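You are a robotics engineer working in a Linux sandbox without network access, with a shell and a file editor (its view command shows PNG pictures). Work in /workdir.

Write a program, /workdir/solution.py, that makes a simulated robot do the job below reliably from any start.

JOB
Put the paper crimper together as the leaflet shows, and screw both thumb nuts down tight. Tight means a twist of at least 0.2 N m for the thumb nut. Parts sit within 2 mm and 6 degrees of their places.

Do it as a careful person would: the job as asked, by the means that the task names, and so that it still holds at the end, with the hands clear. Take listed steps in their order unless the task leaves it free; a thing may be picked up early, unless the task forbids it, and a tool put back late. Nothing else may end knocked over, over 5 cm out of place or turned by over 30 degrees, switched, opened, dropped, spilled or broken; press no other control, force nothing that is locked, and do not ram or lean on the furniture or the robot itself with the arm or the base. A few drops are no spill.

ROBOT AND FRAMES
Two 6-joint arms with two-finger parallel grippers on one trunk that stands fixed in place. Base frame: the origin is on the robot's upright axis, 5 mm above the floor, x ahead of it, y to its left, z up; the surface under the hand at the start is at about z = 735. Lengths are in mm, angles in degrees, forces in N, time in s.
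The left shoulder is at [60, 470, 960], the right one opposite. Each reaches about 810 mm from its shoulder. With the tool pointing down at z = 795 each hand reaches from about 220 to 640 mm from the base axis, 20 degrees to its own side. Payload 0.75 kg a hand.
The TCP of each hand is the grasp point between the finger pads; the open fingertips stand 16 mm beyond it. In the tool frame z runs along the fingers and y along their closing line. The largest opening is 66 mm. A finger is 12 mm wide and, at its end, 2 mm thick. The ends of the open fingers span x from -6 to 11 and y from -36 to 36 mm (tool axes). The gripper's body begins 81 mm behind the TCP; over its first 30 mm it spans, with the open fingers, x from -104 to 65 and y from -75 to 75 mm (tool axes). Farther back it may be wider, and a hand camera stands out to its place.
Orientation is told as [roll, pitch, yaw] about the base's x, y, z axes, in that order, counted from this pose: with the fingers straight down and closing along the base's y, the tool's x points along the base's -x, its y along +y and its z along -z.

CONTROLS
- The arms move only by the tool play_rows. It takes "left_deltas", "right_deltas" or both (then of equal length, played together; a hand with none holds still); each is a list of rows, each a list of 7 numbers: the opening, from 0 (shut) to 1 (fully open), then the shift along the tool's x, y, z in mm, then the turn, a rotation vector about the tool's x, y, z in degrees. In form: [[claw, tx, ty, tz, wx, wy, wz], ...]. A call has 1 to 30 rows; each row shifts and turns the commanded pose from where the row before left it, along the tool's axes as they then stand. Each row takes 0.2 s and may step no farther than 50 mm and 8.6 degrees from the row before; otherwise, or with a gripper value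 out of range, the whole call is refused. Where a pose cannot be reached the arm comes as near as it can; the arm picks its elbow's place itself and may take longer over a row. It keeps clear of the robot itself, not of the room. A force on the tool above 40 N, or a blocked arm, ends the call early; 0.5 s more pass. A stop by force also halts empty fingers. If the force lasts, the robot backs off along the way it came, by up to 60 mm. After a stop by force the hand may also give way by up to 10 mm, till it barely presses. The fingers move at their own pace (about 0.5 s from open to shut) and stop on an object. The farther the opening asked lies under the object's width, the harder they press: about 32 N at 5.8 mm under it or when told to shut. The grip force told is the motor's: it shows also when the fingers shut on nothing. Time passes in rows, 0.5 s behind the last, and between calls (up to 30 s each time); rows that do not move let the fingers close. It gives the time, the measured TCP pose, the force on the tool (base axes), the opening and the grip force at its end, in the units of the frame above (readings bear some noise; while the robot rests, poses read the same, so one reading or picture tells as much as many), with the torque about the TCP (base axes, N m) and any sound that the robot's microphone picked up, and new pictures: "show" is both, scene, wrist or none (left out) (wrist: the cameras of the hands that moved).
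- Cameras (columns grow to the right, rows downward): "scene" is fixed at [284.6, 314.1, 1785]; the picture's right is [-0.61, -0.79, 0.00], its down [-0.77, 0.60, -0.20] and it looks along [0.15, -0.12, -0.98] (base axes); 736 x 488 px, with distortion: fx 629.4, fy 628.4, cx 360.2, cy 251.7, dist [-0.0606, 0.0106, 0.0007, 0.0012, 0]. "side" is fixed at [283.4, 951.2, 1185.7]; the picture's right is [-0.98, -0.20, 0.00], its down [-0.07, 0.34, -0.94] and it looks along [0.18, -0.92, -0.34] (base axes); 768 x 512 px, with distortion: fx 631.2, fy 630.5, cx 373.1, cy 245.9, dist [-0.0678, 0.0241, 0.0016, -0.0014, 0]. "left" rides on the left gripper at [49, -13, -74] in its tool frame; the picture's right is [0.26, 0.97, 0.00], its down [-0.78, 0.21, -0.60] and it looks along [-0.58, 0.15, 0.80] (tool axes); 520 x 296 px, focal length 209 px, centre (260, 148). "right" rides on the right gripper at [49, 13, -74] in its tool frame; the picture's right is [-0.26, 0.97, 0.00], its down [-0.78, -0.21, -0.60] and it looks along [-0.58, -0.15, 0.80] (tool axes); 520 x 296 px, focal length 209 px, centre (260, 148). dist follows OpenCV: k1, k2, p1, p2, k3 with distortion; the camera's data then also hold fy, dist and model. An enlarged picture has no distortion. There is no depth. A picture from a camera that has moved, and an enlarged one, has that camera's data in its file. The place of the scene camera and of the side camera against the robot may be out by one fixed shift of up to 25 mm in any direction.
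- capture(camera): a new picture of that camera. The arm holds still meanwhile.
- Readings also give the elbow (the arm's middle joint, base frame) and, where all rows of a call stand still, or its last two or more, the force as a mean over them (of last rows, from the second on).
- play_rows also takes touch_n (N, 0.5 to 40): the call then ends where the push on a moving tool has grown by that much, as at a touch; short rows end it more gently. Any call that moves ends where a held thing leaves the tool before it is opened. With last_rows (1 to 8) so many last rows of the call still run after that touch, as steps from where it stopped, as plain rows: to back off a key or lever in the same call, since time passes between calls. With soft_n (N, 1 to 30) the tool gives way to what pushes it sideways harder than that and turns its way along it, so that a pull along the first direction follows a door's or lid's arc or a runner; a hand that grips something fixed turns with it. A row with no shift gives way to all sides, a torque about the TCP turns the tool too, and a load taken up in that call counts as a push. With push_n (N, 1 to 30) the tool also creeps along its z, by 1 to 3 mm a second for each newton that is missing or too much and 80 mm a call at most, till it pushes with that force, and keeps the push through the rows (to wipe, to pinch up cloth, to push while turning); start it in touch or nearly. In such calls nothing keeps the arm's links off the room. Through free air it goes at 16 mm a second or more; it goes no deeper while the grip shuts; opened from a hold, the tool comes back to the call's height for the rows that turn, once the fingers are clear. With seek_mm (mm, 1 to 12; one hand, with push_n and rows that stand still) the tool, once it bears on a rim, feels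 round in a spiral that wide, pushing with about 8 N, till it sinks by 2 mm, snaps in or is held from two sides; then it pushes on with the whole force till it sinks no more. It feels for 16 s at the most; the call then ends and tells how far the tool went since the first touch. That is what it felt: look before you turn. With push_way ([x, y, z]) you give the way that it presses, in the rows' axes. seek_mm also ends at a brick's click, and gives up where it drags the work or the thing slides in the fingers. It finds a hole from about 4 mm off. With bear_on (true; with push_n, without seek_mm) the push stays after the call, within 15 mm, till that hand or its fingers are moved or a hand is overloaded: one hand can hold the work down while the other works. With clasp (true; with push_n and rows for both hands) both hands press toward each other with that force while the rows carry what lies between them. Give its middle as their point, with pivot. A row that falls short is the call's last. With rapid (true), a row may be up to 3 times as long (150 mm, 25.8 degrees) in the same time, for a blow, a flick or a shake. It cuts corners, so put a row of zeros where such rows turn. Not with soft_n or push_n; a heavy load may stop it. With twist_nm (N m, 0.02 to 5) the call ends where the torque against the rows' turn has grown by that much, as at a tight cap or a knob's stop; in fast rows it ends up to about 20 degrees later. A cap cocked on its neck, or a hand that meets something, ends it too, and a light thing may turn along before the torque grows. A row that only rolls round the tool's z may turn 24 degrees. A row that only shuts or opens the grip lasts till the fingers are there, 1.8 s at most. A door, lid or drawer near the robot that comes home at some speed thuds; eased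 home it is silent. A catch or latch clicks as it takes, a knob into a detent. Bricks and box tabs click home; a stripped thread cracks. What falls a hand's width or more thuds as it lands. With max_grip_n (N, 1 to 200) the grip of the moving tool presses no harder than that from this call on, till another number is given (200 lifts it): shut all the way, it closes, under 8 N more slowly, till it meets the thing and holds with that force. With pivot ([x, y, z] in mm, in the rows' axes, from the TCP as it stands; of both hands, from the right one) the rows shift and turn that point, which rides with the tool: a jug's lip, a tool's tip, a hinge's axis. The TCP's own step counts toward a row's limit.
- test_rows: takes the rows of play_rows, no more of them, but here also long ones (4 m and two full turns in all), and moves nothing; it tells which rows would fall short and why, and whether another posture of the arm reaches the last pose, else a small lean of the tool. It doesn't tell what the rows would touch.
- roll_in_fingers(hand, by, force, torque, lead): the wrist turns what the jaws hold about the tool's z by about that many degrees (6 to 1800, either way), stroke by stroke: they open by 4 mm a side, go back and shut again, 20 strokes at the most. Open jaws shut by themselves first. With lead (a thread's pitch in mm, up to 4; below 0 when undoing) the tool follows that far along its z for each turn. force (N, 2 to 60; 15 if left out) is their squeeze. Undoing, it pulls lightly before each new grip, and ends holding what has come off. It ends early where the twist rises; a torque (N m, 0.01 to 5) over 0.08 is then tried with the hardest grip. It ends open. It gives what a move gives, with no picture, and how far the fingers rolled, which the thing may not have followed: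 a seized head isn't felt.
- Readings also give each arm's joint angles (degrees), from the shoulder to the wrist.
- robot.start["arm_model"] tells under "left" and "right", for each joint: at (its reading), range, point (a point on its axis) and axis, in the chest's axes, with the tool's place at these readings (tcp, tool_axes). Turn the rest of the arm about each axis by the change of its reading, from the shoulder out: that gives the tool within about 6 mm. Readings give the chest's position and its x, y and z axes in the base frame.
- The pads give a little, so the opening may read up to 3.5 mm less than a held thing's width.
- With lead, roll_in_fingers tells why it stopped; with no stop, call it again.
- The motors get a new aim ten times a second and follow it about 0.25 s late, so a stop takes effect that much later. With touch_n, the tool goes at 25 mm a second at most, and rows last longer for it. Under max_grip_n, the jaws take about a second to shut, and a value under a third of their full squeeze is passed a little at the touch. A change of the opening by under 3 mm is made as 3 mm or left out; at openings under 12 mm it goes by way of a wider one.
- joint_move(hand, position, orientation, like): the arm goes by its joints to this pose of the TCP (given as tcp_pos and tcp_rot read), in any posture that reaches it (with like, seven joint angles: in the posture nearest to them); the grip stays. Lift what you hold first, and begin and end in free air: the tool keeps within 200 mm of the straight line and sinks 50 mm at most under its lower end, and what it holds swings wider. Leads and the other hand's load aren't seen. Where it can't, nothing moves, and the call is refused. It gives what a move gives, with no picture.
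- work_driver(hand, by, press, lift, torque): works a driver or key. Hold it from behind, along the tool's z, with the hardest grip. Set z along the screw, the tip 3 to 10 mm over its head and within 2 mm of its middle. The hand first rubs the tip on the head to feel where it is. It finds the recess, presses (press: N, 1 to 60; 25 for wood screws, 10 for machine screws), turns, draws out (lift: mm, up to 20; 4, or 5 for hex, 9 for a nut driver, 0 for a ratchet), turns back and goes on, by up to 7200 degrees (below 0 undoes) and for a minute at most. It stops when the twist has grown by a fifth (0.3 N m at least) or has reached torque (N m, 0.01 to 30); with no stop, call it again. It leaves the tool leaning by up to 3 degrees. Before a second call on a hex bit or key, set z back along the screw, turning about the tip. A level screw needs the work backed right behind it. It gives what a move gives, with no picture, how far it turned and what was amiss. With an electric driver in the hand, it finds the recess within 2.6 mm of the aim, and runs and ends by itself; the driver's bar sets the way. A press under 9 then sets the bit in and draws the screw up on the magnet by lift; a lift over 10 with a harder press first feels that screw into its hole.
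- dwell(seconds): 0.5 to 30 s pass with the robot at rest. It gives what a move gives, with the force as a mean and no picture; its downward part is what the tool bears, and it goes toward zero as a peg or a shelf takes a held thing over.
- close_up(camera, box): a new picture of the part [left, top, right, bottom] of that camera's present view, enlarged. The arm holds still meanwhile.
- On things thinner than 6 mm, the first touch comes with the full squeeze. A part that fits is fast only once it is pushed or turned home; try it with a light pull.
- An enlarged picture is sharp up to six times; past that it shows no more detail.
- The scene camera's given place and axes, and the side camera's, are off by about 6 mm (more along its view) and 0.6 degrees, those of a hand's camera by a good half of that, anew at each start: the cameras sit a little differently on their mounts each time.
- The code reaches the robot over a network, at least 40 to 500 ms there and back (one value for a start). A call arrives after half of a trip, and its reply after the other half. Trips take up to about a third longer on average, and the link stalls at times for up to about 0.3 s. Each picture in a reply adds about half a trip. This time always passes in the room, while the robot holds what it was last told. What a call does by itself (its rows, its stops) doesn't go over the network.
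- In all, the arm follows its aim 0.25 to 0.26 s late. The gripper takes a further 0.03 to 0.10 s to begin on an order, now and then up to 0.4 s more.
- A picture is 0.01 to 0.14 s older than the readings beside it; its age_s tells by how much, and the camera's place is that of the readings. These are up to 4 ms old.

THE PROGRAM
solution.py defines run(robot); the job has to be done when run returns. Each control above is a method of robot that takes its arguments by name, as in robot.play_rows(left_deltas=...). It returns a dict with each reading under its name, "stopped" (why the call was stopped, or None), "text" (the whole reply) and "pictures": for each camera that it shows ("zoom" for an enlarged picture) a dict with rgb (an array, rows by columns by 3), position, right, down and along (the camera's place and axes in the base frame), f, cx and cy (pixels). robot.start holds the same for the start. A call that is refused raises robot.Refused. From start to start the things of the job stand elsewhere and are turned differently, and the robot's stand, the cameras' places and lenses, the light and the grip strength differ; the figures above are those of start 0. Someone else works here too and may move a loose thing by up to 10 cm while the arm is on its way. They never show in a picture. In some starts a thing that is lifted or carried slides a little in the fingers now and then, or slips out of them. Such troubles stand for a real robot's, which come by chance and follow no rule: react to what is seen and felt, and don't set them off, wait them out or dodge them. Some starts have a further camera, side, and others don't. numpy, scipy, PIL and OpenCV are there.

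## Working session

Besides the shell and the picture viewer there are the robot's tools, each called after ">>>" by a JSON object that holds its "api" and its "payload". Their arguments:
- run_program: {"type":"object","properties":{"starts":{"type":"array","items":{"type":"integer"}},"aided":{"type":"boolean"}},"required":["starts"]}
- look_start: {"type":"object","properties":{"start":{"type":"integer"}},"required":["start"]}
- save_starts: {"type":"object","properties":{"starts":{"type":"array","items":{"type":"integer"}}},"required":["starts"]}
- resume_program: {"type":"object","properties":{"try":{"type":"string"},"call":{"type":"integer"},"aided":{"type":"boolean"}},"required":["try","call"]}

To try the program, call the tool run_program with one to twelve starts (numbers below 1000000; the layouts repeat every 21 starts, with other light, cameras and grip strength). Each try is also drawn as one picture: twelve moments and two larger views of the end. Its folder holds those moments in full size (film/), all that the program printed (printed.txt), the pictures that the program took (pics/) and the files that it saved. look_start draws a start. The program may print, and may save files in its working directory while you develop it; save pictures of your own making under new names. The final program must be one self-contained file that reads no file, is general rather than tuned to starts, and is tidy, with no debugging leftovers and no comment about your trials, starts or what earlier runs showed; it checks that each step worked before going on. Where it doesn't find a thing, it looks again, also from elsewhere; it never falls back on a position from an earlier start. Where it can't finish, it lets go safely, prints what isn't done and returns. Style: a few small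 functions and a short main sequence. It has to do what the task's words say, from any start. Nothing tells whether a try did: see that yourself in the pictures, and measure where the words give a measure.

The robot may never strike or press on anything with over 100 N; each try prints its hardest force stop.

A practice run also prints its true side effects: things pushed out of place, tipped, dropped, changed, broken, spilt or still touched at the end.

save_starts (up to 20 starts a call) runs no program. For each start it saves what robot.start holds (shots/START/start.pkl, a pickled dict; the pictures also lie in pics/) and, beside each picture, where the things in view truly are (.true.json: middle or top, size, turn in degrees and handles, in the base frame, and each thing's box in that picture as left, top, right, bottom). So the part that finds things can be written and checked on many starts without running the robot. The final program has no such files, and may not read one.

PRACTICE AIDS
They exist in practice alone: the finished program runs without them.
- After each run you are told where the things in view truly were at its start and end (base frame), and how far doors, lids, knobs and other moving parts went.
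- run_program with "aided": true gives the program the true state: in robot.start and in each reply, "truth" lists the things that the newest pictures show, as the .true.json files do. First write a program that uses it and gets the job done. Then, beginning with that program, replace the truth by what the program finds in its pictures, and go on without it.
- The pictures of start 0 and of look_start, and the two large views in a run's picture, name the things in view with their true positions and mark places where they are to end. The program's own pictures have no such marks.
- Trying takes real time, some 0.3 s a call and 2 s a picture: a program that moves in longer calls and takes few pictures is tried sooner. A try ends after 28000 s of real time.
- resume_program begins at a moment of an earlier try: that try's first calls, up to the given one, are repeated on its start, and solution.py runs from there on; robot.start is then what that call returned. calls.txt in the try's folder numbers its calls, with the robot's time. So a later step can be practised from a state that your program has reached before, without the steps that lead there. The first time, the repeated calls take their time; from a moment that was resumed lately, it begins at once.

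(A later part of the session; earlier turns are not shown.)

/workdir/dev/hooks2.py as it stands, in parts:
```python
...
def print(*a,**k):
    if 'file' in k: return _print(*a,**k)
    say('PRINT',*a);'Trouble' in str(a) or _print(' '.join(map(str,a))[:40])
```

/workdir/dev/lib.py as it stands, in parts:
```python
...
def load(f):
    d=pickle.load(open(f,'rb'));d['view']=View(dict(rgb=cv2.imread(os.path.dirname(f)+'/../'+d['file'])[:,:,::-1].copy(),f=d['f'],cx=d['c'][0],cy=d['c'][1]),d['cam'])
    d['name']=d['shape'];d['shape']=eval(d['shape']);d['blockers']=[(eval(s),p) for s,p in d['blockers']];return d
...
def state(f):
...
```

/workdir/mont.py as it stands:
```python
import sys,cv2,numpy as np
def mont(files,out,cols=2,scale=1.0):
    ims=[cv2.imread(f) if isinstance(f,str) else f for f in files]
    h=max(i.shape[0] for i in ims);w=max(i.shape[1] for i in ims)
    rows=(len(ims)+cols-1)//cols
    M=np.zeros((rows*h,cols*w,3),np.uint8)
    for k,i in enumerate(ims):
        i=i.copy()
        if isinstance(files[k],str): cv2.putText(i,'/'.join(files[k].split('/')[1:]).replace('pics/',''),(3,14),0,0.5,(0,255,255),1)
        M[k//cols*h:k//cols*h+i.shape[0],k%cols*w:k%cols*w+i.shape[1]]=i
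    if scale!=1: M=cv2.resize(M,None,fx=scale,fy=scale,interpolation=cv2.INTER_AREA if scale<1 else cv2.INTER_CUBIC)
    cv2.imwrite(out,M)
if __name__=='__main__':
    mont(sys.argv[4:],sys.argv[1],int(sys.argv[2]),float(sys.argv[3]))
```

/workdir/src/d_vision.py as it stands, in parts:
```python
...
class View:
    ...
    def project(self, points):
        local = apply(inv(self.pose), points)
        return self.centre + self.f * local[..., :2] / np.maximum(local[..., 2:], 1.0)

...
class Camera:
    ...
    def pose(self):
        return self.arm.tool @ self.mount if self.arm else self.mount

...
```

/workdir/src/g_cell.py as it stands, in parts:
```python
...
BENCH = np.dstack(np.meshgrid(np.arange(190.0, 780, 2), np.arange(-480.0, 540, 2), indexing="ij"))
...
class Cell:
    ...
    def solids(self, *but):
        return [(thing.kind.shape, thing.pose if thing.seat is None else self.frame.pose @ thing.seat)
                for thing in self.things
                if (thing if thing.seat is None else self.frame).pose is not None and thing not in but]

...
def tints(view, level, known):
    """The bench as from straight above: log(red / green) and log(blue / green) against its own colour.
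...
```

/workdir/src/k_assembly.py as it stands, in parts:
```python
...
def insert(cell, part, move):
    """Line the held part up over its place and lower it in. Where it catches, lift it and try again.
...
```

```bash
cd /workdir && for s in 110 112; do echo == $s; grep -nE "STEP|PRINT|HANDFOUND|RECOVER|DRAG" runs/029_start$s/log.txt | cut -c1-200 | head -40; done; cat dev/x_hand.py; grep -c HANDFOUND runs/029_*/log.txt; grep -h HANDFOUND runs/029_*/log.txt | cut -c1-420
```

```text
== 110
1:[0] STEP get_ready  t 0.0
189:[342] HANDFOUND []
271:[458] STEP fit_part drive roller t 596.1
277:    checkpoint(c);say('STEP',step.__name__,getattr(d[0],'name','') if d else '','t',_TRUTH['reply']['time']);return _persist(c,step,*d)
290:[461] PRINT CRASH TypeError("sight() got an unexpected keyword argument 'in_doubt'")
== 112
1:[0] STEP get_ready  t 0.0
165:[328] HANDFOUND []
239:[450] STEP fit_part drive roller t 500.4
240:[450] DRAG frame [ 0. 60.] t 500.4
262:[453] PRINT CRASH TypeError("sight() got an unexpected keyword argument 'in_doubt'")
_gr=get_ready
def get_ready(cell):
    _gr(cell);say('HANDSEARCH')
    for t in cell.things[1:]: t.pose=None
    look_around(cell,*cell.things[1:]);say('HANDFOUND',[t.kind.name for t in cell.missing()])
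    for t in cell.things[1:]: say('   HF',versus(t))
    survey(cell)
JOB['find the parts']=(get_ready,)
runs/029_start107/log.txt:1
runs/029_start109/log.txt:1
runs/029_start110/log.txt:1
runs/029_start111/log.txt:1
runs/029_start112/log.txt:1
runs/029_start113/log.txt:1
runs/029_start114/log.txt:1
runs/029_start116/log.txt:1
runs/029_start117/log.txt:1
runs/029_start118/log.txt:1
runs/029_start119/log.txt:1
runs/029_start122/log.txt:1
[217] HANDFOUND ['parts board']
[212] HANDFOUND ['parts board']
[342] HANDFOUND []
[161] HANDFOUND []
[328] HANDFOUND []
[243] HANDFOUND ['parts board']
[236] HANDFOUND ['parts board']
[206] HANDFOUND ['parts board']
[221] HANDFOUND ['parts board']
[169] HANDFOUND []
[222] HANDFOUND ['parts board']
[157] HANDFOUND []
```

```bash
cd /workdir && sed -n 1,200p runs/029_start110/log.txt | cut -c1-130 | awk 'NR<45 || NR>186'
```

```text
[0] STEP get_ready  t 0.0
[22] search scene 6.5s
[22]    leaflet: [672.  233.4 733.3] yaw -90.2 tilt 0.3
[22]    frame: [459.4 261.7 734.3] yaw -66.6 tilt 0.0 err [  4.4   9.7 -10.4] true yaw -67.0 tilt 0
[22]    parts board: MISSING
[22]    drive roller: MISSING
[22]    upper roller: [507.   48.6 749.8] yaw -80.4 tilt 0.0 err [ 11.    5.6 -27.2] true yaw -78.0 tilt 90
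[22]    top plate: [440.1  31.  739. ] yaw -80.5 tilt 0.0 err [ 10.1   3.  -30. ] true yaw -81.0 tilt 0
[22]    thumb nut: MISSING
[22]    thumb nut: MISSING
[22]    bearing block: MISSING
[22]    bearing block: MISSING
[29] search left 4.7s
[29]    parts board: MISSING
[29]    drive roller: MISSING
[29]    thumb nut: MISSING
[29]    thumb nut: MISSING
[29]    bearing block: MISSING
[29]    bearing block: MISSING
[37] search right 5.5s
[37]    parts board: MISSING
[37]    drive roller: MISSING
[37]    thumb nut: MISSING
[37]    thumb nut: MISSING
[37]    bearing block: [ 546.9 -240.6  745.5] yaw -18.9 tilt 36.3 err [37.9 -5.6 -7.5] true yaw 153.0 tilt 0
[37]    bearing block: [ 541.8 -238.4  743. ] yaw 154.0 tilt 0.0 err [ 32.8  -3.4 -10. ] true yaw 153.0 tilt 0
[41] search left 0.6s
[41]    parts board: MISSING
[41]    drive roller: MISSING
[41]    thumb nut: MISSING
[41]    thumb nut: MISSING
[47] search right 1.3s
[47]    parts board: MISSING
[47]    drive roller: MISSING
[47]    thumb nut: MISSING
[47]    thumb nut: [540.4 -73.8 743. ] yaw -0.2 tilt 0.0 err [ 38.4  21.2 -18. ] true yaw -179.0 tilt 0
[50] search right 0.6s
[50]    parts board: MISSING
[50]    drive roller: MISSING
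[50]    thumb nut: MISSING
[61] search left 4.8s
[61]    parts board: MISSING
[61]    drive roller: [586.3  47.9 751.9] yaw -88.1 tilt 4.0 err [ 24.6  -5.6 -24.4] true yaw 97.0 tilt 90
[61]    thumb nut: [507.7 -89.6 743. ] yaw -0.1 tilt 0.0 err [  5.7   5.4 -18. ] true yaw -179.0 tilt 0
[342] search right 0.4s
[342]    parts board: [510.5 -30.9 745.1] yaw -80.8 tilt 0.0 err [-1.5 -5.9 -0.4] true yaw -81.0 tilt 0
[342] HANDFOUND []
[342]    HF frame: [455.9 252.3 744.4] yaw -67.2 tilt 0.0 err [ 0.9  0.3 -0.3] true yaw -67.0 tilt 0
[342]    HF parts board: [510.5 -30.9 745.1] yaw -80.8 tilt 0.0 err [-1.5 -5.9 -0.4] true yaw -81.0 tilt 0
[342]    HF drive roller: [575.3  42.6 762. ] yaw -83.7 tilt 4.0 err [ 14.5 -10.8 -14.3] true yaw 97.0 tilt 90
[342]    HF upper roller: [514.7  32.6 759.9] yaw -80.0 tilt 0.0 err [ 18.7 -10.4 -17.1] true yaw -78.0 tilt 90
[342]    HF top plate: [446.3   9.3 749.1] yaw -79.4 tilt 0.0 err [ 16.3 -18.7 -19.9] true yaw -81.0 tilt 0
[342]    HF thumb nut: [ 571.8 -119.3  753.1] yaw 0.4 tilt 0.0 err [ 6.8 -2.3 -7.9] true yaw 110.0 tilt 0
[342]    HF thumb nut: [508.5 -91.1 753.1] yaw 0.6 tilt 0.0 err [ 6.5  3.9 -7.9] true yaw -179.0 tilt 0
[342]    HF bearing block: [ 511.1 -236.6  753.2] yaw 153.3 tilt 179.7 err [ 2.1 -1.6  0.2] true yaw 153.0 tilt 0
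[342]    HF bearing block: [ 507.9 -235.1  753.1] yaw 153.3 tilt 0.0 err [-1.1 -0.1  0.1] true yaw 153.0 tilt 0
[358] search scene 5.3s
[358]    leaflet: [676.5 220.8 747.9] yaw -89.9 tilt 0.3
```

```bash
cd /workdir && grep -h " HF " runs/029_*/log.txt | cut -c1-110 | awk '{$1="";print}' | head -70; sed -n 1,20p runs/029_start112/log.txt | cut -c1-130
```

```text
 HF frame: [530.7 301.8 730.2] yaw -114.9 tilt 0.0 err [-12.3 7.8 -2.4] true yaw -116.0 tilt 0
 HF parts board: MISSING
 HF drive roller: [597.2 81.8 747.8] yaw -86.8 tilt 4.0 err [ 14.8 -6.7 -16.4] true yaw 90.0 tilt 90
 HF upper roller: [534.4 79. 745.7] yaw -84.4 tilt 0.0 err [ 17.4 -5. -19.3] true yaw -88.0 tilt 9
 HF top plate: [470.6 65.3 734.9] yaw -85.7 tilt 0.0 err [ 20.6 -9.7 -22.1] true yaw -86.0 tilt 0
 HF thumb nut: [ 482.1 -184.2 738.9] yaw 0.2 tilt 0.0 err [ 2.1 0.8 -2.1] true yaw -153.0 tilt 0
 HF thumb nut: [303.9 -13.5 738.9] yaw 0.1 tilt 0.0 err [ 0.9 1.5 -2.1] true yaw 113.0 tilt 0
 HF bearing block: [ 480.2 -111.7 738.9] yaw 105.8 tilt 0.0 err [ 10.2 1.3 -11.1] true yaw 106.0 ti
 HF bearing block: [468.6 159.9 740. ] yaw 163.9 tilt 24.6 err [ 0.6 1.9 -3. ] true yaw -16.0 tilt 25
 HF frame: [538.3 243.8 744.2] yaw -89.4 tilt 0.0 err [-1.7 -1.2 -2.4] true yaw -89.0 tilt 0
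 HF parts board: MISSING
 HF drive roller: [656.5 55.9 761.8] yaw -87.2 tilt 4.0 err [ 14. -11.5 -16.5] true yaw 95.0 tilt 90
 HF upper roller: [593.5 43.4 759.7] yaw -83.1 tilt 0.0 err [ 15.5 -15.6 -19.3] true yaw -78.0 tilt 9
 HF top plate: [529.9 59.4 748.9] yaw -84.2 tilt 0.0 err [ 18.9 13.4 -22.1] true yaw -83.0 tilt 0
 HF thumb nut: [ 495.3 -258.1 752.9] yaw -0.3 tilt 0.0 err [-5.7 -0.1 -2.1] true yaw -140.0 tilt 0
 HF thumb nut: [ 421.8 -132.6 752.9] yaw 0.2 tilt 0.0 err [-4.2 0.4 -2.1] true yaw 113.0 tilt 0
 HF bearing block: [ 550.7 -205.3 752.9] yaw 67.8 tilt 0.0 err [-5.3 -0.3 -2.1] true yaw 68.0 tilt 0
 HF bearing block: [301. 0.1 752.9] yaw 7.2 tilt 0.0 err [-3. -2.9 -2.1] true yaw 8.0 tilt 0
 HF frame: [455.9 252.3 744.4] yaw -67.2 tilt 0.0 err [ 0.9 0.3 -0.3] true yaw -67.0 tilt 0
 HF parts board: [510.5 -30.9 745.1] yaw -80.8 tilt 0.0 err [-1.5 -5.9 -0.4] true yaw -81.0 tilt 0
 HF drive roller: [575.3 42.6 762. ] yaw -83.7 tilt 4.0 err [ 14.5 -10.8 -14.3] true yaw 97.0 tilt 90
 HF upper roller: [514.7 32.6 759.9] yaw -80.0 tilt 0.0 err [ 18.7 -10.4 -17.1] true yaw -78.0 tilt 9
 HF top plate: [446.3 9.3 749.1] yaw -79.4 tilt 0.0 err [ 16.3 -18.7 -19.9] true yaw -81.0 tilt 0
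 HF thumb nut: [ 571.8 -119.3 753.1] yaw 0.4 tilt 0.0 err [ 6.8 -2.3 -7.9] true yaw 110.0 tilt 0
 HF thumb nut: [508.5 -91.1 753.1] yaw 0.6 tilt 0.0 err [ 6.5 3.9 -7.9] true yaw -179.0 tilt 0
 HF bearing block: [ 511.1 -236.6 753.2] yaw 153.3 tilt 179.7 err [ 2.1 -1.6 0.2] true yaw 153.0 til
 HF bearing block: [ 507.9 -235.1 753.1] yaw 153.3 tilt 0.0 err [-1.1 -0.1 0.1] true yaw 153.0 tilt
 HF frame: [474.3 227.1 741. ] yaw -98.3 tilt 0.0 err [ 3.3 -5.9 -0.6] true yaw -98.0 tilt 0
 HF parts board: [503.9 -22.5 741.7] yaw -89.6 tilt 0.0 err [ 0.9 -9.5 0.2] true yaw -89.0 tilt 0
 HF drive roller: [576.1 40.2 758.6] yaw -89.7 tilt 4.0 err [ 13.2 -17.3 -14.7] true yaw 89.0 tilt 90
 HF upper roller: [513.9 39.7 756.5] yaw -97.3 tilt 0.0 err [ 16.9 -17.3 -17.5] true yaw -95.0 tilt 9
 HF top plate: [448.8 30.7 745.7] yaw -89.8 tilt 0.0 err [ 19.8 -20.3 -20.3] true yaw -89.0 tilt 0
 HF thumb nut: [611.7 -97.6 759.7] yaw 0.1 tilt 55.4 err [-10.3 -12.6 6.7] true yaw 76.0 tilt 56
 HF thumb nut: [ 619.9 -227.2 749.7] yaw -0.1 tilt 0.0 err [-0.1 -9.2 -0.3] true yaw -85.0 tilt 0
 HF bearing block: [338.3 -32.2 749.7] yaw 14.3 tilt 0.0 err [ 1.3 -4.2 -0.3] true yaw -165.0 tilt 0
 HF bearing block: [338.3 -32.2 749.7] yaw 14.4 tilt 0.0 err [ 1.3 -4.2 -0.3] true yaw -165.0 tilt 0
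 HF frame: [526.7 257.7 734.7] yaw -77.4 tilt 0.0 err [-3.3 -0.3 -2. ] true yaw -77.0 tilt 0
 HF parts board: [509.8 -41.1 735.4] yaw -87.6 tilt 0.0 err [-4.2 -1.1 -1.1] true yaw -87.0 tilt 0
 HF drive roller: [580.8 22.4 752.2] yaw -88.5 tilt 4.0 err [ 10. -10. -16.] true yaw 90.0 tilt 90
 HF upper roller: [517.3 18.9 750.2] yaw -86.4 tilt 0.0 err [ 12.3 -10.1 -18.8] true yaw -82.0 tilt 9
 HF top plate: [453.2 1.4 739.4] yaw -85.6 tilt 0.0 err [ 16.2 -19.6 -21.6] true yaw -87.0 tilt 0
 HF thumb nut: [595.3 131.2 743.4] yaw -0.5 tilt 0.0 err [-2.7 1.2 -1.6] true yaw -100.0 tilt 0
 HF thumb nut: [ 579.1 -222.2 743.4] yaw -0.0 tilt 0.0 err [-10.9 -1.2 -1.6] true yaw 54.0 tilt 0
 HF bearing block: [ 434.8 -253.5 743.4] yaw 4.2 tilt 0.0 err [-7.2 0.5 -1.6] true yaw 5.0 tilt 0
 HF bearing block: [287. 53.3 743.4] yaw 156.6 tilt 0.0 err [-2. 1.3 -1.6] true yaw 157.0 tilt 0
 HF frame: [550.6 187.1 744.7] yaw -56.4 tilt 0.0 err [-5.4 6.1 0.1] true yaw -57.0 tilt 0
 HF parts board: MISSING
 HF drive roller: [614. -34.4 774.5] yaw -83.0 tilt 4.0 err [ 3.3 12.2 -3.2] true yaw 92.0 tilt 90
 HF upper roller: [560.4 -33.1 760.2] yaw -85.1 tilt 0.0 err [ 13.4 17.9 -16.8] true yaw -90.0 tilt 9
 HF top plate: [496.2 -42.9 749.4] yaw -85.3 tilt 0.0 err [ 17.2 18.1 -19.6] true yaw -86.0 tilt 0
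 HF thumb nut: [262.4 -88.3 753.4] yaw -0.1 tilt 0.0 err [-2.6 1.7 0.4] true yaw 34.0 tilt 0
 HF thumb nut: [ 576.3 -172.6 753.4] yaw 0.3 tilt 0.0 err [ 7.3 3.4 -7.6] true yaw 120.0 tilt 0
 HF bearing block: [624.6 -12.5 753.4] yaw 12.1 tilt 0.0 err [-65.4 170.5 -1.6] true yaw 94.0 tilt 90
 HF bearing block: [389.5 -11.5 753.4] yaw 97.7 tilt 0.0 err [-4.5 5.5 0.4] true yaw -83.0 tilt 0
 HF frame: [516.9 259.9 732.1] yaw -94.6 tilt 0.0 err [-16.1 -0.1 -0.6] true yaw -94.0 tilt 0
 HF parts board: MISSING
 HF drive roller: [607.6 80.6 749.7] yaw -88.2 tilt 4.0 err [ 13.9 -9.9 -14.6] true yaw 95.0 tilt 90
 HF upper roller: [547.9 90.7 747.6] yaw -83.3 tilt 0.0 err [ 19.9 7.7 -17.4] true yaw -86.0 tilt 9
 HF top plate: [478.1 55.9 736.8] yaw -83.1 tilt 0.0 err [ 17.1 -13.1 -20.2] true yaw -83.0 tilt 0
 HF thumb nut: [ 542.4 -169.4 740.8] yaw 0.3 tilt 0.0 err [-5.6 -2.4 -0.2] true yaw 178.0 tilt 0
 HF thumb nut: [381.3 105.9 740.8] yaw 0.3 tilt 0.0 err [-2.7 0.9 -0.2] true yaw -142.0 tilt 0
 HF bearing block: [644.1 -43.8 740.8] yaw 63.0 tilt 0.0 err [ 6.1 1.2 -8.2] true yaw 63.0 tilt 0
 HF bearing block: [ 430.1 -108.6 743.1] yaw -145.0 tilt 31.8 err [-5.9 -1.6 0.1] true yaw 36.0 tilt
 HF frame: [488.2 153.7 739.6] yaw -100.0 tilt 0.0 err [-6.8 1.7 -1. ] true yaw -100.0 tilt 0
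 HF parts board: MISSING
 HF drive roller: [562.6 -12.8 757.2] yaw -90.7 tilt 4.0 err [ 9.5 8.8 -15.1] true yaw 93.0 tilt 90
 HF upper roller: [498.7 -38.2 755.1] yaw -85.0 tilt 0.0 err [ 11.7 -13.2 -17.9] true yaw -86.0 tilt 9
 HF top plate: [427.9 -57.1 744.3] yaw -84.4 tilt 0.0 err [ 7.9 -22.1 -20.7] true yaw -86.0 tilt 0
 HF thumb nut: [ 558.1 -213. 748.3] yaw 0.7 tilt 0.0 err [ 3.1 -2. -8.7] true yaw -56.0 tilt 0
 HF thumb nut: [ 474.4 -159.6 748.3] yaw 0.6 tilt 0.0 err [ 0.4 0.4 -8.7] true yaw 97.0 tilt 0
[0] STEP get_ready  t 0.0
[28] search scene 9.2s
[28]    leaflet: [688.7 215.9 736.1] yaw -84.9 tilt 0.4
[28]    frame: MISSING
[28]    parts board: MISSING
[28]    drive roller: [579.7  47.  751.9] yaw -90.2 tilt 4.0 err [  8.7  14.6 -16.4] true yaw 90.0 tilt 90
[28]    upper roller: [510.7  46.4 749.8] yaw -86.9 tilt 0.0 err [  5.7  17.4 -19.2] true yaw -82.0 tilt 90
[28]    top plate: [441.5  36.  739. ] yaw -87.0 tilt 0.0 err [  4.5  15.  -22. ] true yaw -87.0 tilt 0
[28]    thumb nut: MISSING
[28]    thumb nut: MISSING
[28]    bearing block: MISSING
[28]    bearing block: [285.6  68.9 743. ] yaw 157.3 tilt 0.0 err [-3.4 16.9 -2. ] true yaw 157.0 tilt 0
[36] search left 5.8s
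[36]    frame: MISSING
[36]    parts board: MISSING
[36]    thumb nut: MISSING
[36]    thumb nut: MISSING
[36]    bearing block: [287.1  68.2 759. ] yaw 158.3 tilt 0.0 err [-1.9 16.2 14. ] true yaw 157.0 tilt 0
[40] search right 0.6s
[40]    frame: MISSING
```

```bash
cd /workdir && cat dev/hooks.py dev/lib.py dev/scene.py; ls runs/029_start110/ runs/029_start110/pics | head -40; for s in 107 109 110 111 112 113 114 116 117 118 119 122; do echo -n "$s: "; awk '/search scene/{n++} n==1 && /search (left|right)|sightings/{exit} n==1 && /MISSING/{printf "%s %s, ", $2,$3}' runs/029_start$s/log.txt; echo; done
```

```text
# dev-only instrumentation, appended to the built program
import os,pickle,time as _time,sys
np.set_printoptions(precision=1,suppress=True,linewidth=170)
os.makedirs('dbg',exist_ok=True);_N=[0];_CALLS=[0];_TRUTH={};_LOG=open('log.txt','w')
def say(*a): print(f'[{_CALLS[0]}]',*a,file=_LOG,flush=True)
_NAMES={id(v):k for k,v in list(globals().items()) if isinstance(v,Shape)};_NAMES.update({id(v):f'FINGERS[{k}]' for k,v in FINGERS.items()})
def _dump(view,shape,guesses,span,blockers,slack,pose,score):
    _N[0]+=1;name=f'dbg/{_N[0]:03d}_{_NAMES.get(id(shape),"x")}'
    if not hasattr(view,'file'): view.file=name+'.jpg';cv2.imwrite(view.file,view.rgb[:,:,::-1],[1,95])
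    pickle.dump(dict(file=view.file,f=view.f,c=view.centre+.5,cam=view.pose,shape=_NAMES.get(id(shape)),guesses=guesses,span=span,slack=slack,blockers=[(_NAMES.get(id(s)),p) for s,p in blockers],pose=pose,score=score,call=_CALLS[0],truth=_TRUTH.get("now"),by=sys._getframe(3).f_code.co_name+"<"+sys._getframe(4).f_code.co_name+"<"+getattr(sys._getframe(4).f_back,"f_code").co_name),open(name+'.pkl','wb'))
_match=match
def match(view,shape,guesses,span,blockers=(),slack=(10,10),plane=LEVEL):
    r=_match(view,shape,guesses,span,blockers,slack,plane);_dump(view,shape,guesses,span,blockers,(slack,plane),*r);return r
class _Spy:
    def __init__(s,r): s._r=r;s.start=r.start;s.Refused=r.Refused;s._t(r.start)
    def _t(s,rep):
        if rep.get('truth'): _TRUTH['now']=rep['truth']
        if 'left_tcp_pos' in rep: _TRUTH['reply']=rep
    def __getattr__(s,n):
        def f(**k):
            rep=getattr(s._r,n)(**k);_CALLS[0]+=1;s._t(rep)
            if rep.get('stopped') or n=='roll_in_fingers' or 'sound' in rep['text'] or 'out of reach' in rep['text']: say(n,'STOP',rep.get('stopped'),'|',' / '.join(l for l in rep['text'].split('\n') if not l.startswith(('left_','right_','chest','time')))[:500])
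            return rep
        return f
def desc(p): return f'{p[:3,3]} yaw {heading(p[:,0]):.1f} tilt {angle(p[:3,2],UP):.1f}'
def versus(thing,pose=None):
    pose=thing.pose if pose is None else pose
    if pose is None: return f'{thing.kind.name}: MISSING'
    c=apply(pose,np.mean(thing.kind.shape.bounds,axis=0));T=[t for t in _TRUTH.get('now',[]) if t['name'].endswith(thing.kind.name)]
    if not T: return f'{thing.kind.name}: {desc(pose)}'
    t=min(T,key=lambda t:norm(c-t['centre']));return f"{thing.kind.name}: {desc(pose)} err {c-t['centre']} true yaw {t['yaw']} tilt {t['tilt']}"
_search=search
def search(cell,camera):
    t=_time.process_time();miss=[x for x in cell.things if x.pose is None];_search(cell,camera);say('search',camera.name,f'{_time.process_time()-t:.1f}s')
    for x in miss: say('  ',versus(x))
_cal=calibrate_scene
def calibrate_scene(cell,k):
    m=cell.scene.mount;_cal(cell,k);say('cal L',cell.left.errors,'R',cell.right.errors,'table',round(cell.table,1),'scene',to_step(inv(m)@cell.scene.mount))
exec(open('/workdir/dev/hooks2.py').read())
_run=run
def run(robot):
    try: _run(_Spy(robot))
    except BaseException:
        import traceback;say(traceback.format_exc()[-900:]);print('CRASH',repr(sys.exc_info()[1]))
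    finally: say('cpu',round(_time.process_time(),1))
import sys,pickle,glob,json,time
sys.path.insert(0,'/workdir')
for _f in sorted(glob.glob('/workdir/src/*.py')): exec(compile(open(_f).read(),_f,'exec'))
from mont import mont
np.set_printoptions(precision=2,suppress=True,linewidth=160)
def draw(view,items,blockers=(),zoom=1,text=''):
    im=cv2.resize(view.rgb[:,:,::-1],None,fx=zoom,fy=zoom,interpolation=cv2.INTER_CUBIC).copy()
    for k,(shape,pose) in enumerate(items):
        _,px,_=outline(view,shape,pose,blockers,most=900)
        for u,v in (px+.5)*zoom-.5: im[int(round(v)),int(round(u))]=[(0,0,255),(255,0,255),(0,255,255),(255,255,0)][k%4]
    cv2.putText(im,text,(3,14),0,.5,(0,255,255))
    return im
def camera_pose(p):
    pose=shift(*p['position']);pose[:3,:3]=Rotation.from_matrix(np.c_[p['right'],p['down'],p['along']]).as_matrix();return pose
import os
def load(f):
    d=pickle.load(open(f,'rb'));d['view']=View(dict(rgb=cv2.imread(os.path.dirname(f)+'/../'+d['file'])[:,:,::-1].copy(),f=d['f'],cx=d['c'][0],cy=d['c'][1]),d['cam'])
    d['name']=d['shape'];d['shape']=eval(d['shape']);d['blockers']=[(eval(s),p) for s,p in d['blockers']];return d
def card(d,pose=None,text='',w=390):
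    pose=d['pose'] if pose is None else pose;v=d['view'];px=v.project(apply(pose,d['shape'].corners));lo,hi=np.clip(px.min(0),0,v.size),np.clip(px.max(0),0,v.size)
    z=float(np.clip(min(w/(hi[0]-lo[0]+40),w*.66/(hi[1]-lo[1]+30)),.3,3));h=int(w*.66)
    im=cv2.warpAffine(v.rgb[:,:,::-1],np.c_[np.eye(2)*z,(w/2,h/2)-z*(lo+hi)/2],(w,h),flags=cv2.INTER_LINEAR)
    for u,y in (outline(v,d['shape'],pose,d['blockers'],most=600)[1]-(lo+hi)/2)*z+(w/2,h/2):
        if 0<=u<w-1 and 0<=y<h-1: im[int(round(y)),int(round(u))]=(255,0,255) if d['name'] in('NUT','DRIVE_ROLLER','BOARD') else (0,0,255)
    cv2.rectangle(im,(0,0),(w,14),0,-1);cv2.putText(im,text,(2,11),0,.4,(0,255,255));return im
def state(f):
    s=pickle.load(open('/workdir/runs/'+f+'.pkl','rb'))
    class R: start={**s['reply'],**s['start'],'pictures':s['plain']}
    c=Cell(R);c.table=s['table'];c.scene.mount=s['scene']
    c.things=[Thing(globals()[k],p,q) for k,p,q in s['things']];c.leaflet,c.frame,c.board=c.things[:3]
    for k,p in s['homes'].items(): c.things[k].slid_from=(p,)
    for a,v in zip(c.arms,s['arms']): a.errors,a.trim,a.claw,a.command,a.camera.mount,k,a.hold=v;a.load=None if k is None else c.things[k]
    return c
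import sys;sys.path.insert(0,'/workdir/dev')
from lib import *
from collections import defaultdict
N={'FRAME':'frame','BOARD':'board','DRIVE_ROLLER':'drive roller','UPPER_ROLLER':'upper roller','PLATE':'top plate','NUT':'thumb nut','BLOCK':'bearing block'}
def data(pat):
    for D in sorted(glob.glob('/workdir/runs/'+pat)):
        if not os.path.exists(D+'/state_0.pkl'): continue
        T=pickle.load(open(D+'/state_0.pkl','rb'))['reply'].get('truth')
        if not T: continue
        for f in sorted(glob.glob(D+'/dbg/*.pkl')):
            d=pickle.load(open(f,'rb'))
            if d['shape'] not in N: continue
            if d['cam'][2,3]<1500: break
            c=apply(d['pose'],np.mean(eval(d['shape']).bounds,axis=0))
            t=[k for k,t in enumerate(T) if t['name'].endswith(N[d['shape']]) and norm((c-t['centre'])[:2])<42]
            yield D,f,d,(t[0] if t else 99 if d['shape']=='BOARD' else None)
if __name__=='__main__':
    tr,fa=defaultdict(dict),defaultdict(list)
    for D,f,d,k in data(sys.argv[1]):
        if k is None: fa[d['shape']].append(d['score'])
        else: tr[d['shape']][D,k]=max(tr[d['shape']].get((D,k),0),d['score'])
    for n in N: print(n,len(tr[n]),'true',np.sort(list(tr[n].values()))[:6],'med',np.median(list(tr[n].values())).round(2),'false',-np.sort(-np.array(fa[n]))[:5],len(fa[n]))
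runs/029_start110/:
calls.txt
dbg
film
film.png
log.txt
pics
printed.txt
solution.py
state_0.pkl
state_458.pkl

runs/029_start110/pics:
000_left.json
000_left.png
000_right.json
000_right.png
000_scene.json
000_scene.png
000_side.json
000_side.png
003_zoom.json
003_zoom.png
004_zoom.json
004_zoom.png
005_zoom.json
005_zoom.png
007_zoom.json
007_zoom.png
008_zoom.json
008_zoom.png
009_zoom.json
009_zoom.png
010_zoom.json
010_zoom.png
011_zoom.json
011_zoom.png
012_zoom.json
012_zoom.png
013_zoom.json
107: 
109: 
110: parts board:, drive roller:, thumb nut:, thumb nut:, bearing block:, bearing block:, 
111: 
112: frame: MISSING, parts board:, thumb nut:, thumb nut:, bearing block:, 
113: 
114: 
116: 
117: 
118: 
119: bearing block:, 
122: 
```

```bash
cd /workdir && cat src/d_vision.py
```

```text
# ---------------------------------------------------------------- pictures and edge fitting

class View:
    """A picture without distortion and the pose of its camera."""

    def __init__(self, picture, pose):
        self.rgb, self.pose, self.f = picture["rgb"], pose, picture["f"]
        self.centre = np.array([picture["cx"], picture["cy"]]) - 0.5
        self.size = np.array(self.rgb.shape[1::-1])
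        self.slopes = {}

    def project(self, points):
        local = apply(inv(self.pose), points)
        return self.centre + self.f * local[..., :2] / np.maximum(local[..., 2:], 1.0)

    def ray(self, pixel):
        return self.pose[:3, :3] @ np.r_[(pixel - self.centre) / self.f, 1.0]

    def on_level(self, pixel, z):
        ray = self.ray(pixel)
        return self.pose[:3, 3] + ray * (z - self.pose[2, 3]) / ray[2]

    def contains(self, pixels, margin=3):
        return ((pixels > margin) & (pixels < self.size - 1 - margin)).all(-1)

    def contrast(self, pixels, normals, blur, shiny):
        """The relative change of colour across the normals at rows of pixels; on shiny things, mostly of hue."""
        if (blur, shiny) not in self.slopes:
            smooth = cv2.GaussianBlur(self.rgb.astype(np.float32), (0, 0), blur)
            if shiny:
                grey = smooth.mean(2, keepdims=True) + 12
                smooth = 30 * ((smooth + 12) / grey) ** 2 * grey ** 0.3
            level = cv2.GaussianBlur(smooth, (0, 0), 4 * blur + 4) + 25
            self.slopes[blur, shiny] = [cv2.Sobel(smooth, -1, *order) * (0.3 * (blur + 0.5)) / level
                                        for order in ((1, 0), (0, 1))]
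        gx, gy = (cv2.remap(g, pixels.astype(np.float32), None, cv2.INTER_LINEAR) for g in self.slopes[blur, shiny])
        nx, ny = normals.T[:, :, None, None].astype(np.float32)
        return np.maximum(norm(gx * nx + gy * ny, axis=-1) - norm(gx * ny - gy * nx, axis=-1), 0)


def outline(view, shape, pose, blockers=(), most=500):
    """The shape's visible edge points, with their pixels and their normals in the picture."""
    eye = view.pose[:3, 3]
    points, tangents = shape.edges_seen(apply(inv(pose), eye))
    world = apply(pose, points)
    pixels = view.project(world)
    keep = view.contains(pixels)
    for other, other_pose in blockers:
        keep[keep] = ~other.hides(apply(inv(other_pose), world[keep]), apply(inv(other_pose), eye))
    index = np.flatnonzero(keep)
    index = index[np.linspace(0, len(index) - 1, min(most, len(index))).astype(int)]
    along = unit(view.project(apply(pose, points[index] + 0.1 * tangents[index])) - pixels[index])
    return points[index], pixels[index], along[:, ::-1] * (1, -1)


def share_in_view(view, shape, pose, blockers):
    whole = len(shape.edges_seen(apply(inv(pose), view.pose[:3, 3]))[0])
    return len(outline(view, shape, pose, blockers, whole)[0]) / max(whole, 1)


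def nearest_edges(view, pixels, normals, reach, shiny):
    """For each pixel, the offset along its normal to the likeliest edge, and that edge's weight."""
    blur = 0.8 if reach < 8 else 1.6
    offsets = np.linspace(-reach - 1, reach + 1, 2 * int((reach + 1) / (0.6 * blur)) + 1)
    profile = view.contrast(pixels[:, None] + offsets[:, None] * normals[:, None], normals, blur, shiny)
    before, peak, after = profile[:, :-2], profile[:, 1:-1], profile[:, 2:]
    weight = peak ** 2 / (peak ** 2 + 0.05 ** 2) * ((peak >= before) & (peak > after))
    top = np.arange(len(pixels)), (weight * peak ** 0.3 * np.exp(-(offsets[1:-1] / reach) ** 2)).argmax(1)
    beside = (after - before)[top] / (2 * (2 * peak - before - after)[top] + 1e-9)
    return offsets[1:-1][top[1]] + np.clip(beside, -0.5, 0.5) * (offsets[1] - offsets[0]), weight[top]


def edge_terms(view, shape, pose, blockers, reach):
    """Linear equations for a small step of the pose that brings its edges onto those of the picture."""
    points, pixels, normals = outline(view, shape, pose, blockers)
    if len(points) < 8:
        return np.zeros((0, 6)), np.zeros(0), np.zeros(0)
    relative = inv(view.pose) @ pose
    local = apply(relative, points)
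    pull = np.c_[normals, -(normals * local[:, :2]).sum(1) / local[:, 2]] * view.f / local[:, 2:]
    pull = pull @ relative[:3, :3]
    return np.c_[pull, np.radians(np.cross(points, pull))], *nearest_edges(view, pixels, normals, reach, shape.shiny)


def fit(view, shape, guess, blockers=(), reaches=(12, 8, 5, 3, 2, 2), slack=(10, 10), plane=LEVEL):
    """Refine a pose that may be off by slack (mm, degrees). Gives it with the share of its edges found.

    Reflections would lead the fit of a shiny shape astray, so that one only moves in the given plane.
    """
    pose, score = guess, 0.0
    freedom = np.repeat(slack, 3) * ((1, 1, 0.001, 0.001, 0.001, 1) if shape.shiny else 1)
    scaled = np.kron(np.eye(2), (inv(plane) @ guess)[:3, :3]) / freedom[:, None]
    prior = scaled.T @ scaled
    grain = max(1.0, shape.rough * view.f / norm((guess - view.pose)[:3, 3]))
    for reach in np.add(reaches, 2 * grain - 2):
        slope, offset, weight = edge_terms(view, shape, pose, blockers, reach)
        if len(offset) < 20:
            return guess, 0.0
        step, drift = np.zeros(6), to_step(inv(guess) @ pose)
        for spread in reach * np.array([0.8, 0.5, 0.35, 0.25, 0.25]):
            trust = weight / (1 + ((offset - slope @ step) / spread) ** 2) ** 2 / (2 * reach) ** 2
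            step = np.linalg.solve(slope.T * trust @ slope + prior, slope.T * trust @ offset - prior @ drift)
        pose = pose @ from_step(step)
        score = np.mean(weight * np.exp(-((offset - slope @ step) / grain) ** 2 / 2))
    return pose, score


def slide(view, shape, pose, span, blockers=(), plane=LEVEL):
    """Shift a pose in a plane, by span mm at most, to where its edges match best."""
    points, pixels, normals = outline(view, shape, pose, blockers, most=120)
    if len(points) < 8:
        return pose, 0.0
    axes = plane[:3, :2].T
    rates = np.stack([view.project(apply(pose, points) + axis) - pixels for axis in axes], axis=1)
    scale = norm(rates, axis=2).mean(0).max()
    line = np.linspace(-span, span, 2 * int(min(span * scale / 2.5, 20)) + 3)
    moves = np.array(list(product(line, line)))
    contrast = view.contrast(pixels[:, None] + moves @ rates, normals, 1.6 if span * scale < 60 else 3.0, shape.shiny)
    likeness = (contrast / (contrast + 0.08)).mean(0)
    return shift(*moves[likeness.argmax()] @ axes) @ pose, likeness.max()


def best(scored, count=1):
    return sorted(scored, key=lambda item: -item[1])[:count]


def match(view, shape, guesses, span, blockers=(), slack=(10, 10), plane=LEVEL):
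    """The best fit from several rough poses."""
    rough = best((slide(view, shape, guess, span, blockers, plane) for guess in guesses), 3 + len(guesses) // 6)
    return best(fit(view, shape, pose, blockers, (16, 12, 8, 5, 3, 2, 2), slack, plane) for pose, _ in rough)[0]


class Camera:
    """A fixed camera, or one that rides on an arm."""

    def __init__(self, robot, name, arm=None):
        self.robot, self.name, self.arm, self.plain = robot, name, arm, robot.start["pictures"][name]
        pose = shift(*self.plain["position"])
        axes = np.c_[self.plain["right"], self.plain["down"], self.plain["along"]]
        pose[:3, :3] = Rotation.from_matrix(axes).as_matrix()
        self.mount = inv(arm.tool) @ pose if arm else pose

    @property
    def pose(self):
        return self.arm.tool @ self.mount if self.arm else self.mount

    @property
    def fingers(self):
        return fingers(self.arm.tool, self.arm.opening) if self.arm else []

    def look(self, points, margin=0.0):
        """An enlarged picture of the points, with margin mm around them."""
        whole = View(self.plain, self.pose)
        around = box((-margin, margin), (-margin, margin), [0]) @ whole.pose[:3, :3].T
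        pixels = whole.project(np.reshape(points, (-1, 1, 3)) + around)
        low, high = (np.clip(edge(pixels, axis=(0, 1)), 0, whole.size) for edge in (np.min, np.max))
        size = whole.size * max(*(high - low) / whole.size, 1 / 6)
        corner = np.clip((low + high - size) / 2, 0, whole.size - size)
        reply = self.robot.close_up(camera=self.name, box=np.r_[corner, corner + size].round().astype(int).tolist())
        return View(reply["pictures"]["zoom"], whole.pose)
```

```bash
cd /workdir && python mont.py v/a.png 2 1 runs/029_start110/pics/003_zoom.png runs/029_start110/pics/007_zoom.png runs/029_start112/pics/00[78]_zoom.png 2>&1 | tail -1; ls runs/029_start112/pics | head -24 | tr '\n' ' '; cd dev; python - <<'E'
from lib import *
for s in (110,112):
    for f in sorted(glob.glob(f'/workdir/runs/029_start{s}/dbg/*.pkl'))[:22]:
        d=pickle.load(open(f,'rb'))
        if d['cam'][2,3]>1500: print(s,f[-22:],d['pose'][:3,3],round(d['score'],2))
E
```

```text
000_left.json 000_left.png 000_right.json 000_right.png 000_scene.json 000_scene.png 000_side.json 000_side.png 003_zoom.json 003_zoom.png 004_zoom.json 004_zoom.png 005_zoom.json 005_zoom.png 006_zoom.json 006_zoom.png 008_zoom.json 008_zoom.png 009_zoom.json 009_zoom.png 010_zoom.json 010_zoom.png 011_zoom.json 011_zoom.png 110 10/dbg/001_LEAFLET.pkl [671.98 233.41 733.26] 0.63
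110 t110/dbg/002_FRAME.pkl [454.94 261.09 751.06] 0.77
110 t110/dbg/003_FRAME.pkl [433.13  54.85 737.8 ] 0.17
110 g/004_UPPER_ROLLER.pkl [506.97  48.6  749.8 ] 0.46
110 g/005_UPPER_ROLLER.pkl [342.74 541.67 749.8 ] 0.19
110 g/006_UPPER_ROLLER.pkl [365.12 543.07 749.8 ] 0.23
110 g/007_UPPER_ROLLER.pkl [512.63  18.92 749.8 ] 0.19
110 g/008_UPPER_ROLLER.pkl [198.43  84.89 749.8 ] 0.12
110 g/009_UPPER_ROLLER.pkl [513.62  91.28 749.8 ] 0.22
110 t110/dbg/010_PLATE.pkl [432.22  35.09 770.49] 0.89
110 t110/dbg/011_PLATE.pkl [427.5   78.53 741.52] 0.14
110 t110/dbg/012_PLATE.pkl [436.74 -30.77 732.65] 0.44
110 t110/dbg/013_BLOCK.pkl [191.96 109.82 742.64] 0.49
110 t110/dbg/014_BLOCK.pkl [302.38 181.3  741.91] 0.1
110 t110/dbg/015_BLOCK.pkl [471.51 343.57 760.01] 0.27
110 t110/dbg/016_BLOCK.pkl [499.71 109.   741.46] 0.5
112 12/dbg/001_LEAFLET.pkl [688.67 215.87 736.14] 0.68
112 t112/dbg/002_FRAME.pkl [442.61  59.62 731.52] 0.15
112 t112/dbg/003_FRAME.pkl [479.83 256.54 734.04] 0.08
112 g/004_DRIVE_ROLLER.pkl [579.73  47.03 751.88] 0.44
112 g/005_DRIVE_ROLLER.pkl [562.55  46.03 751.88] 0.28
112 g/006_UPPER_ROLLER.pkl [510.74  46.36 749.8 ] 0.48
112 g/007_UPPER_ROLLER.pkl [513.82  25.65 749.8 ] 0.29
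112 g/008_UPPER_ROLLER.pkl [179.12 124.87 749.8 ] 0.11
112 g/009_UPPER_ROLLER.pkl [509.95  83.35 749.8 ] 0.27
112 g/010_UPPER_ROLLER.pkl [495.51 126.32 749.8 ] 0.13
112 g/011_UPPER_ROLLER.pkl [265.23  75.55 749.8 ] 0.1
112 t112/dbg/012_PLATE.pkl [434.05  37.69 779.93] 0.83
112 t112/dbg/013_PLATE.pkl [514.78 247.77 741.05] 0.52
112 t112/dbg/014_PLATE.pkl [431.19 -37.32 736.75] 0.42
112 t112/dbg/015_PLATE.pkl [432.09  85.63 776.28] 0.27
112 t112/dbg/016_PLATE.pkl [520.18 194.45 745.42] 0.19
112 t112/dbg/017_BLOCK.pkl [284.86  69.13 766.15] 0.86
112 t112/dbg/018_BLOCK.pkl [179.65 110.11 743.08] 0.24
112 t112/dbg/019_BLOCK.pkl [500.2  120.07 743.39] 0.46
112 t112/dbg/020_BLOCK.pkl [515.93 121.01 742.55] 0.46
112 t112/dbg/021_BLOCK.pkl [300.06 195.84 743.55] 0.09
112 t112/dbg/022_BLOCK.pkl [474.3  118.59 743.36] 0.45
```

View /workdir/v/a.png

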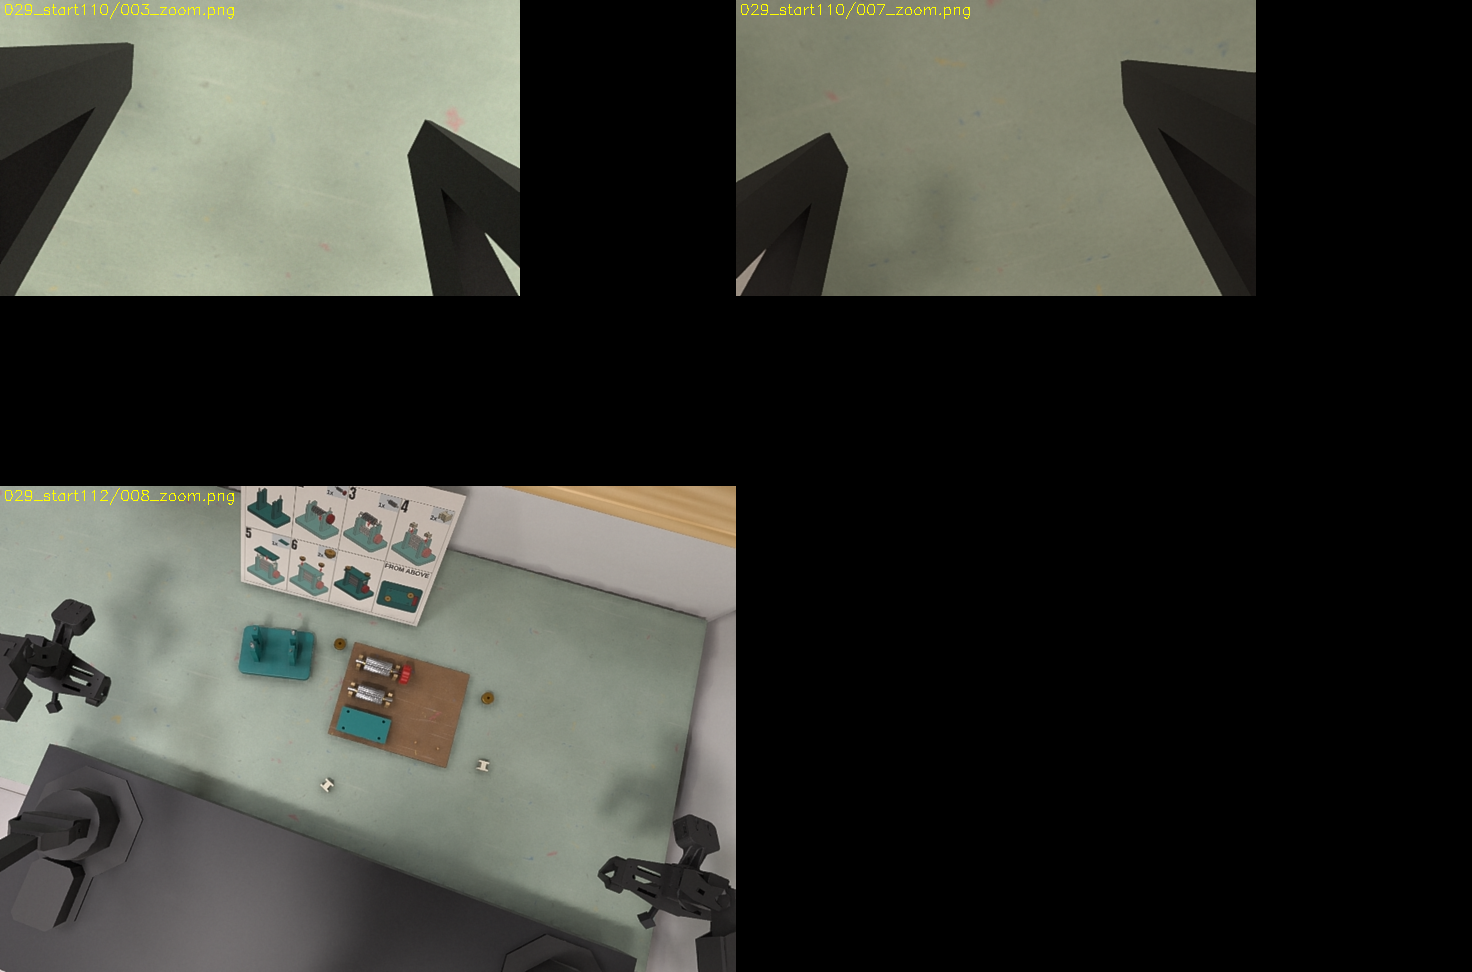

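```bash
cd /workdir/dev; grep -n -A16 "^def tints" /tmp/src_026/g_cell.py; cat > tt.py <<'E'
from lib import *
ims=[]
for s in (110,112,111):
    c=state(f'029_start{s}/state_0');d=load(sorted(glob.glob(f'/workdir/runs/029_start{s}/dbg/*.pkl'))[0]);v=d['view'];c.leaflet.pose=d['pose']
    print(s,v.f,v.pose[:3,3],2.3*v.f)
    t=tints(v,c.table+8,c.solids());pts=np.insert(BENCH,2,743,axis=2)
    rgb=cv2.remap(v.rgb,v.project(pts).astype(np.float32),None,1)
    ims.append(np.hstack([rgb[:,:,::-1],np.dstack([np.clip(128+200*t[...,1],0,255),128+0*t[...,0],np.clip(128+200*t[...,0],0,255)]).astype(np.uint8)]))
cv2.imwrite('../v/a.png',np.vstack(ims))
E
python tt.py
```

```text
58:def tints(view, level, known):
59-    """The bench as from straight above: log(red / green) and log(blue / green) against its own colour.
60-
61-    Known solids are left out, and small spots that outshine the bench count as white.
62-    """
63-    pixels = view.project(np.insert(BENCH, 2, level, axis=2))
64-    rgb = view.rgb.copy()
65-    for shape, pose in known:
66-        cv2.fillConvexPoly(rgb, cv2.convexHull(view.project(apply(pose, shape.corners)).round().astype(np.int32)), 0)
67-    rgb = cv2.remap(rgb, pixels.astype(np.float32), None, cv2.INTER_LINEAR)
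68-    colours = np.log(rgb + 8.0)
69-    seen = colours[view.contains(pixels)]
70-    colours -= np.median(seen[seen[:, 1] >= np.median(seen[:, 1])], axis=0)
71-    tint = (colours[..., ::2] - colours[..., 1:2]) * (colours.max(2, keepdims=True) > -1.6)
72-    tint[((colours > 0.03) & (rgb > 1.12 * cv2.medianBlur(rgb, 31))).all(2)] = WHITE
73-    return tint
74-
110 628.9 [  90.5  211.4 2133.8] 1446.4699999999998
112 466.4 [ 252.5   77.2 1784.9] 1072.7199999999998
111 622.0 [ 203.1  144.8 1749.8] 1430.6
```

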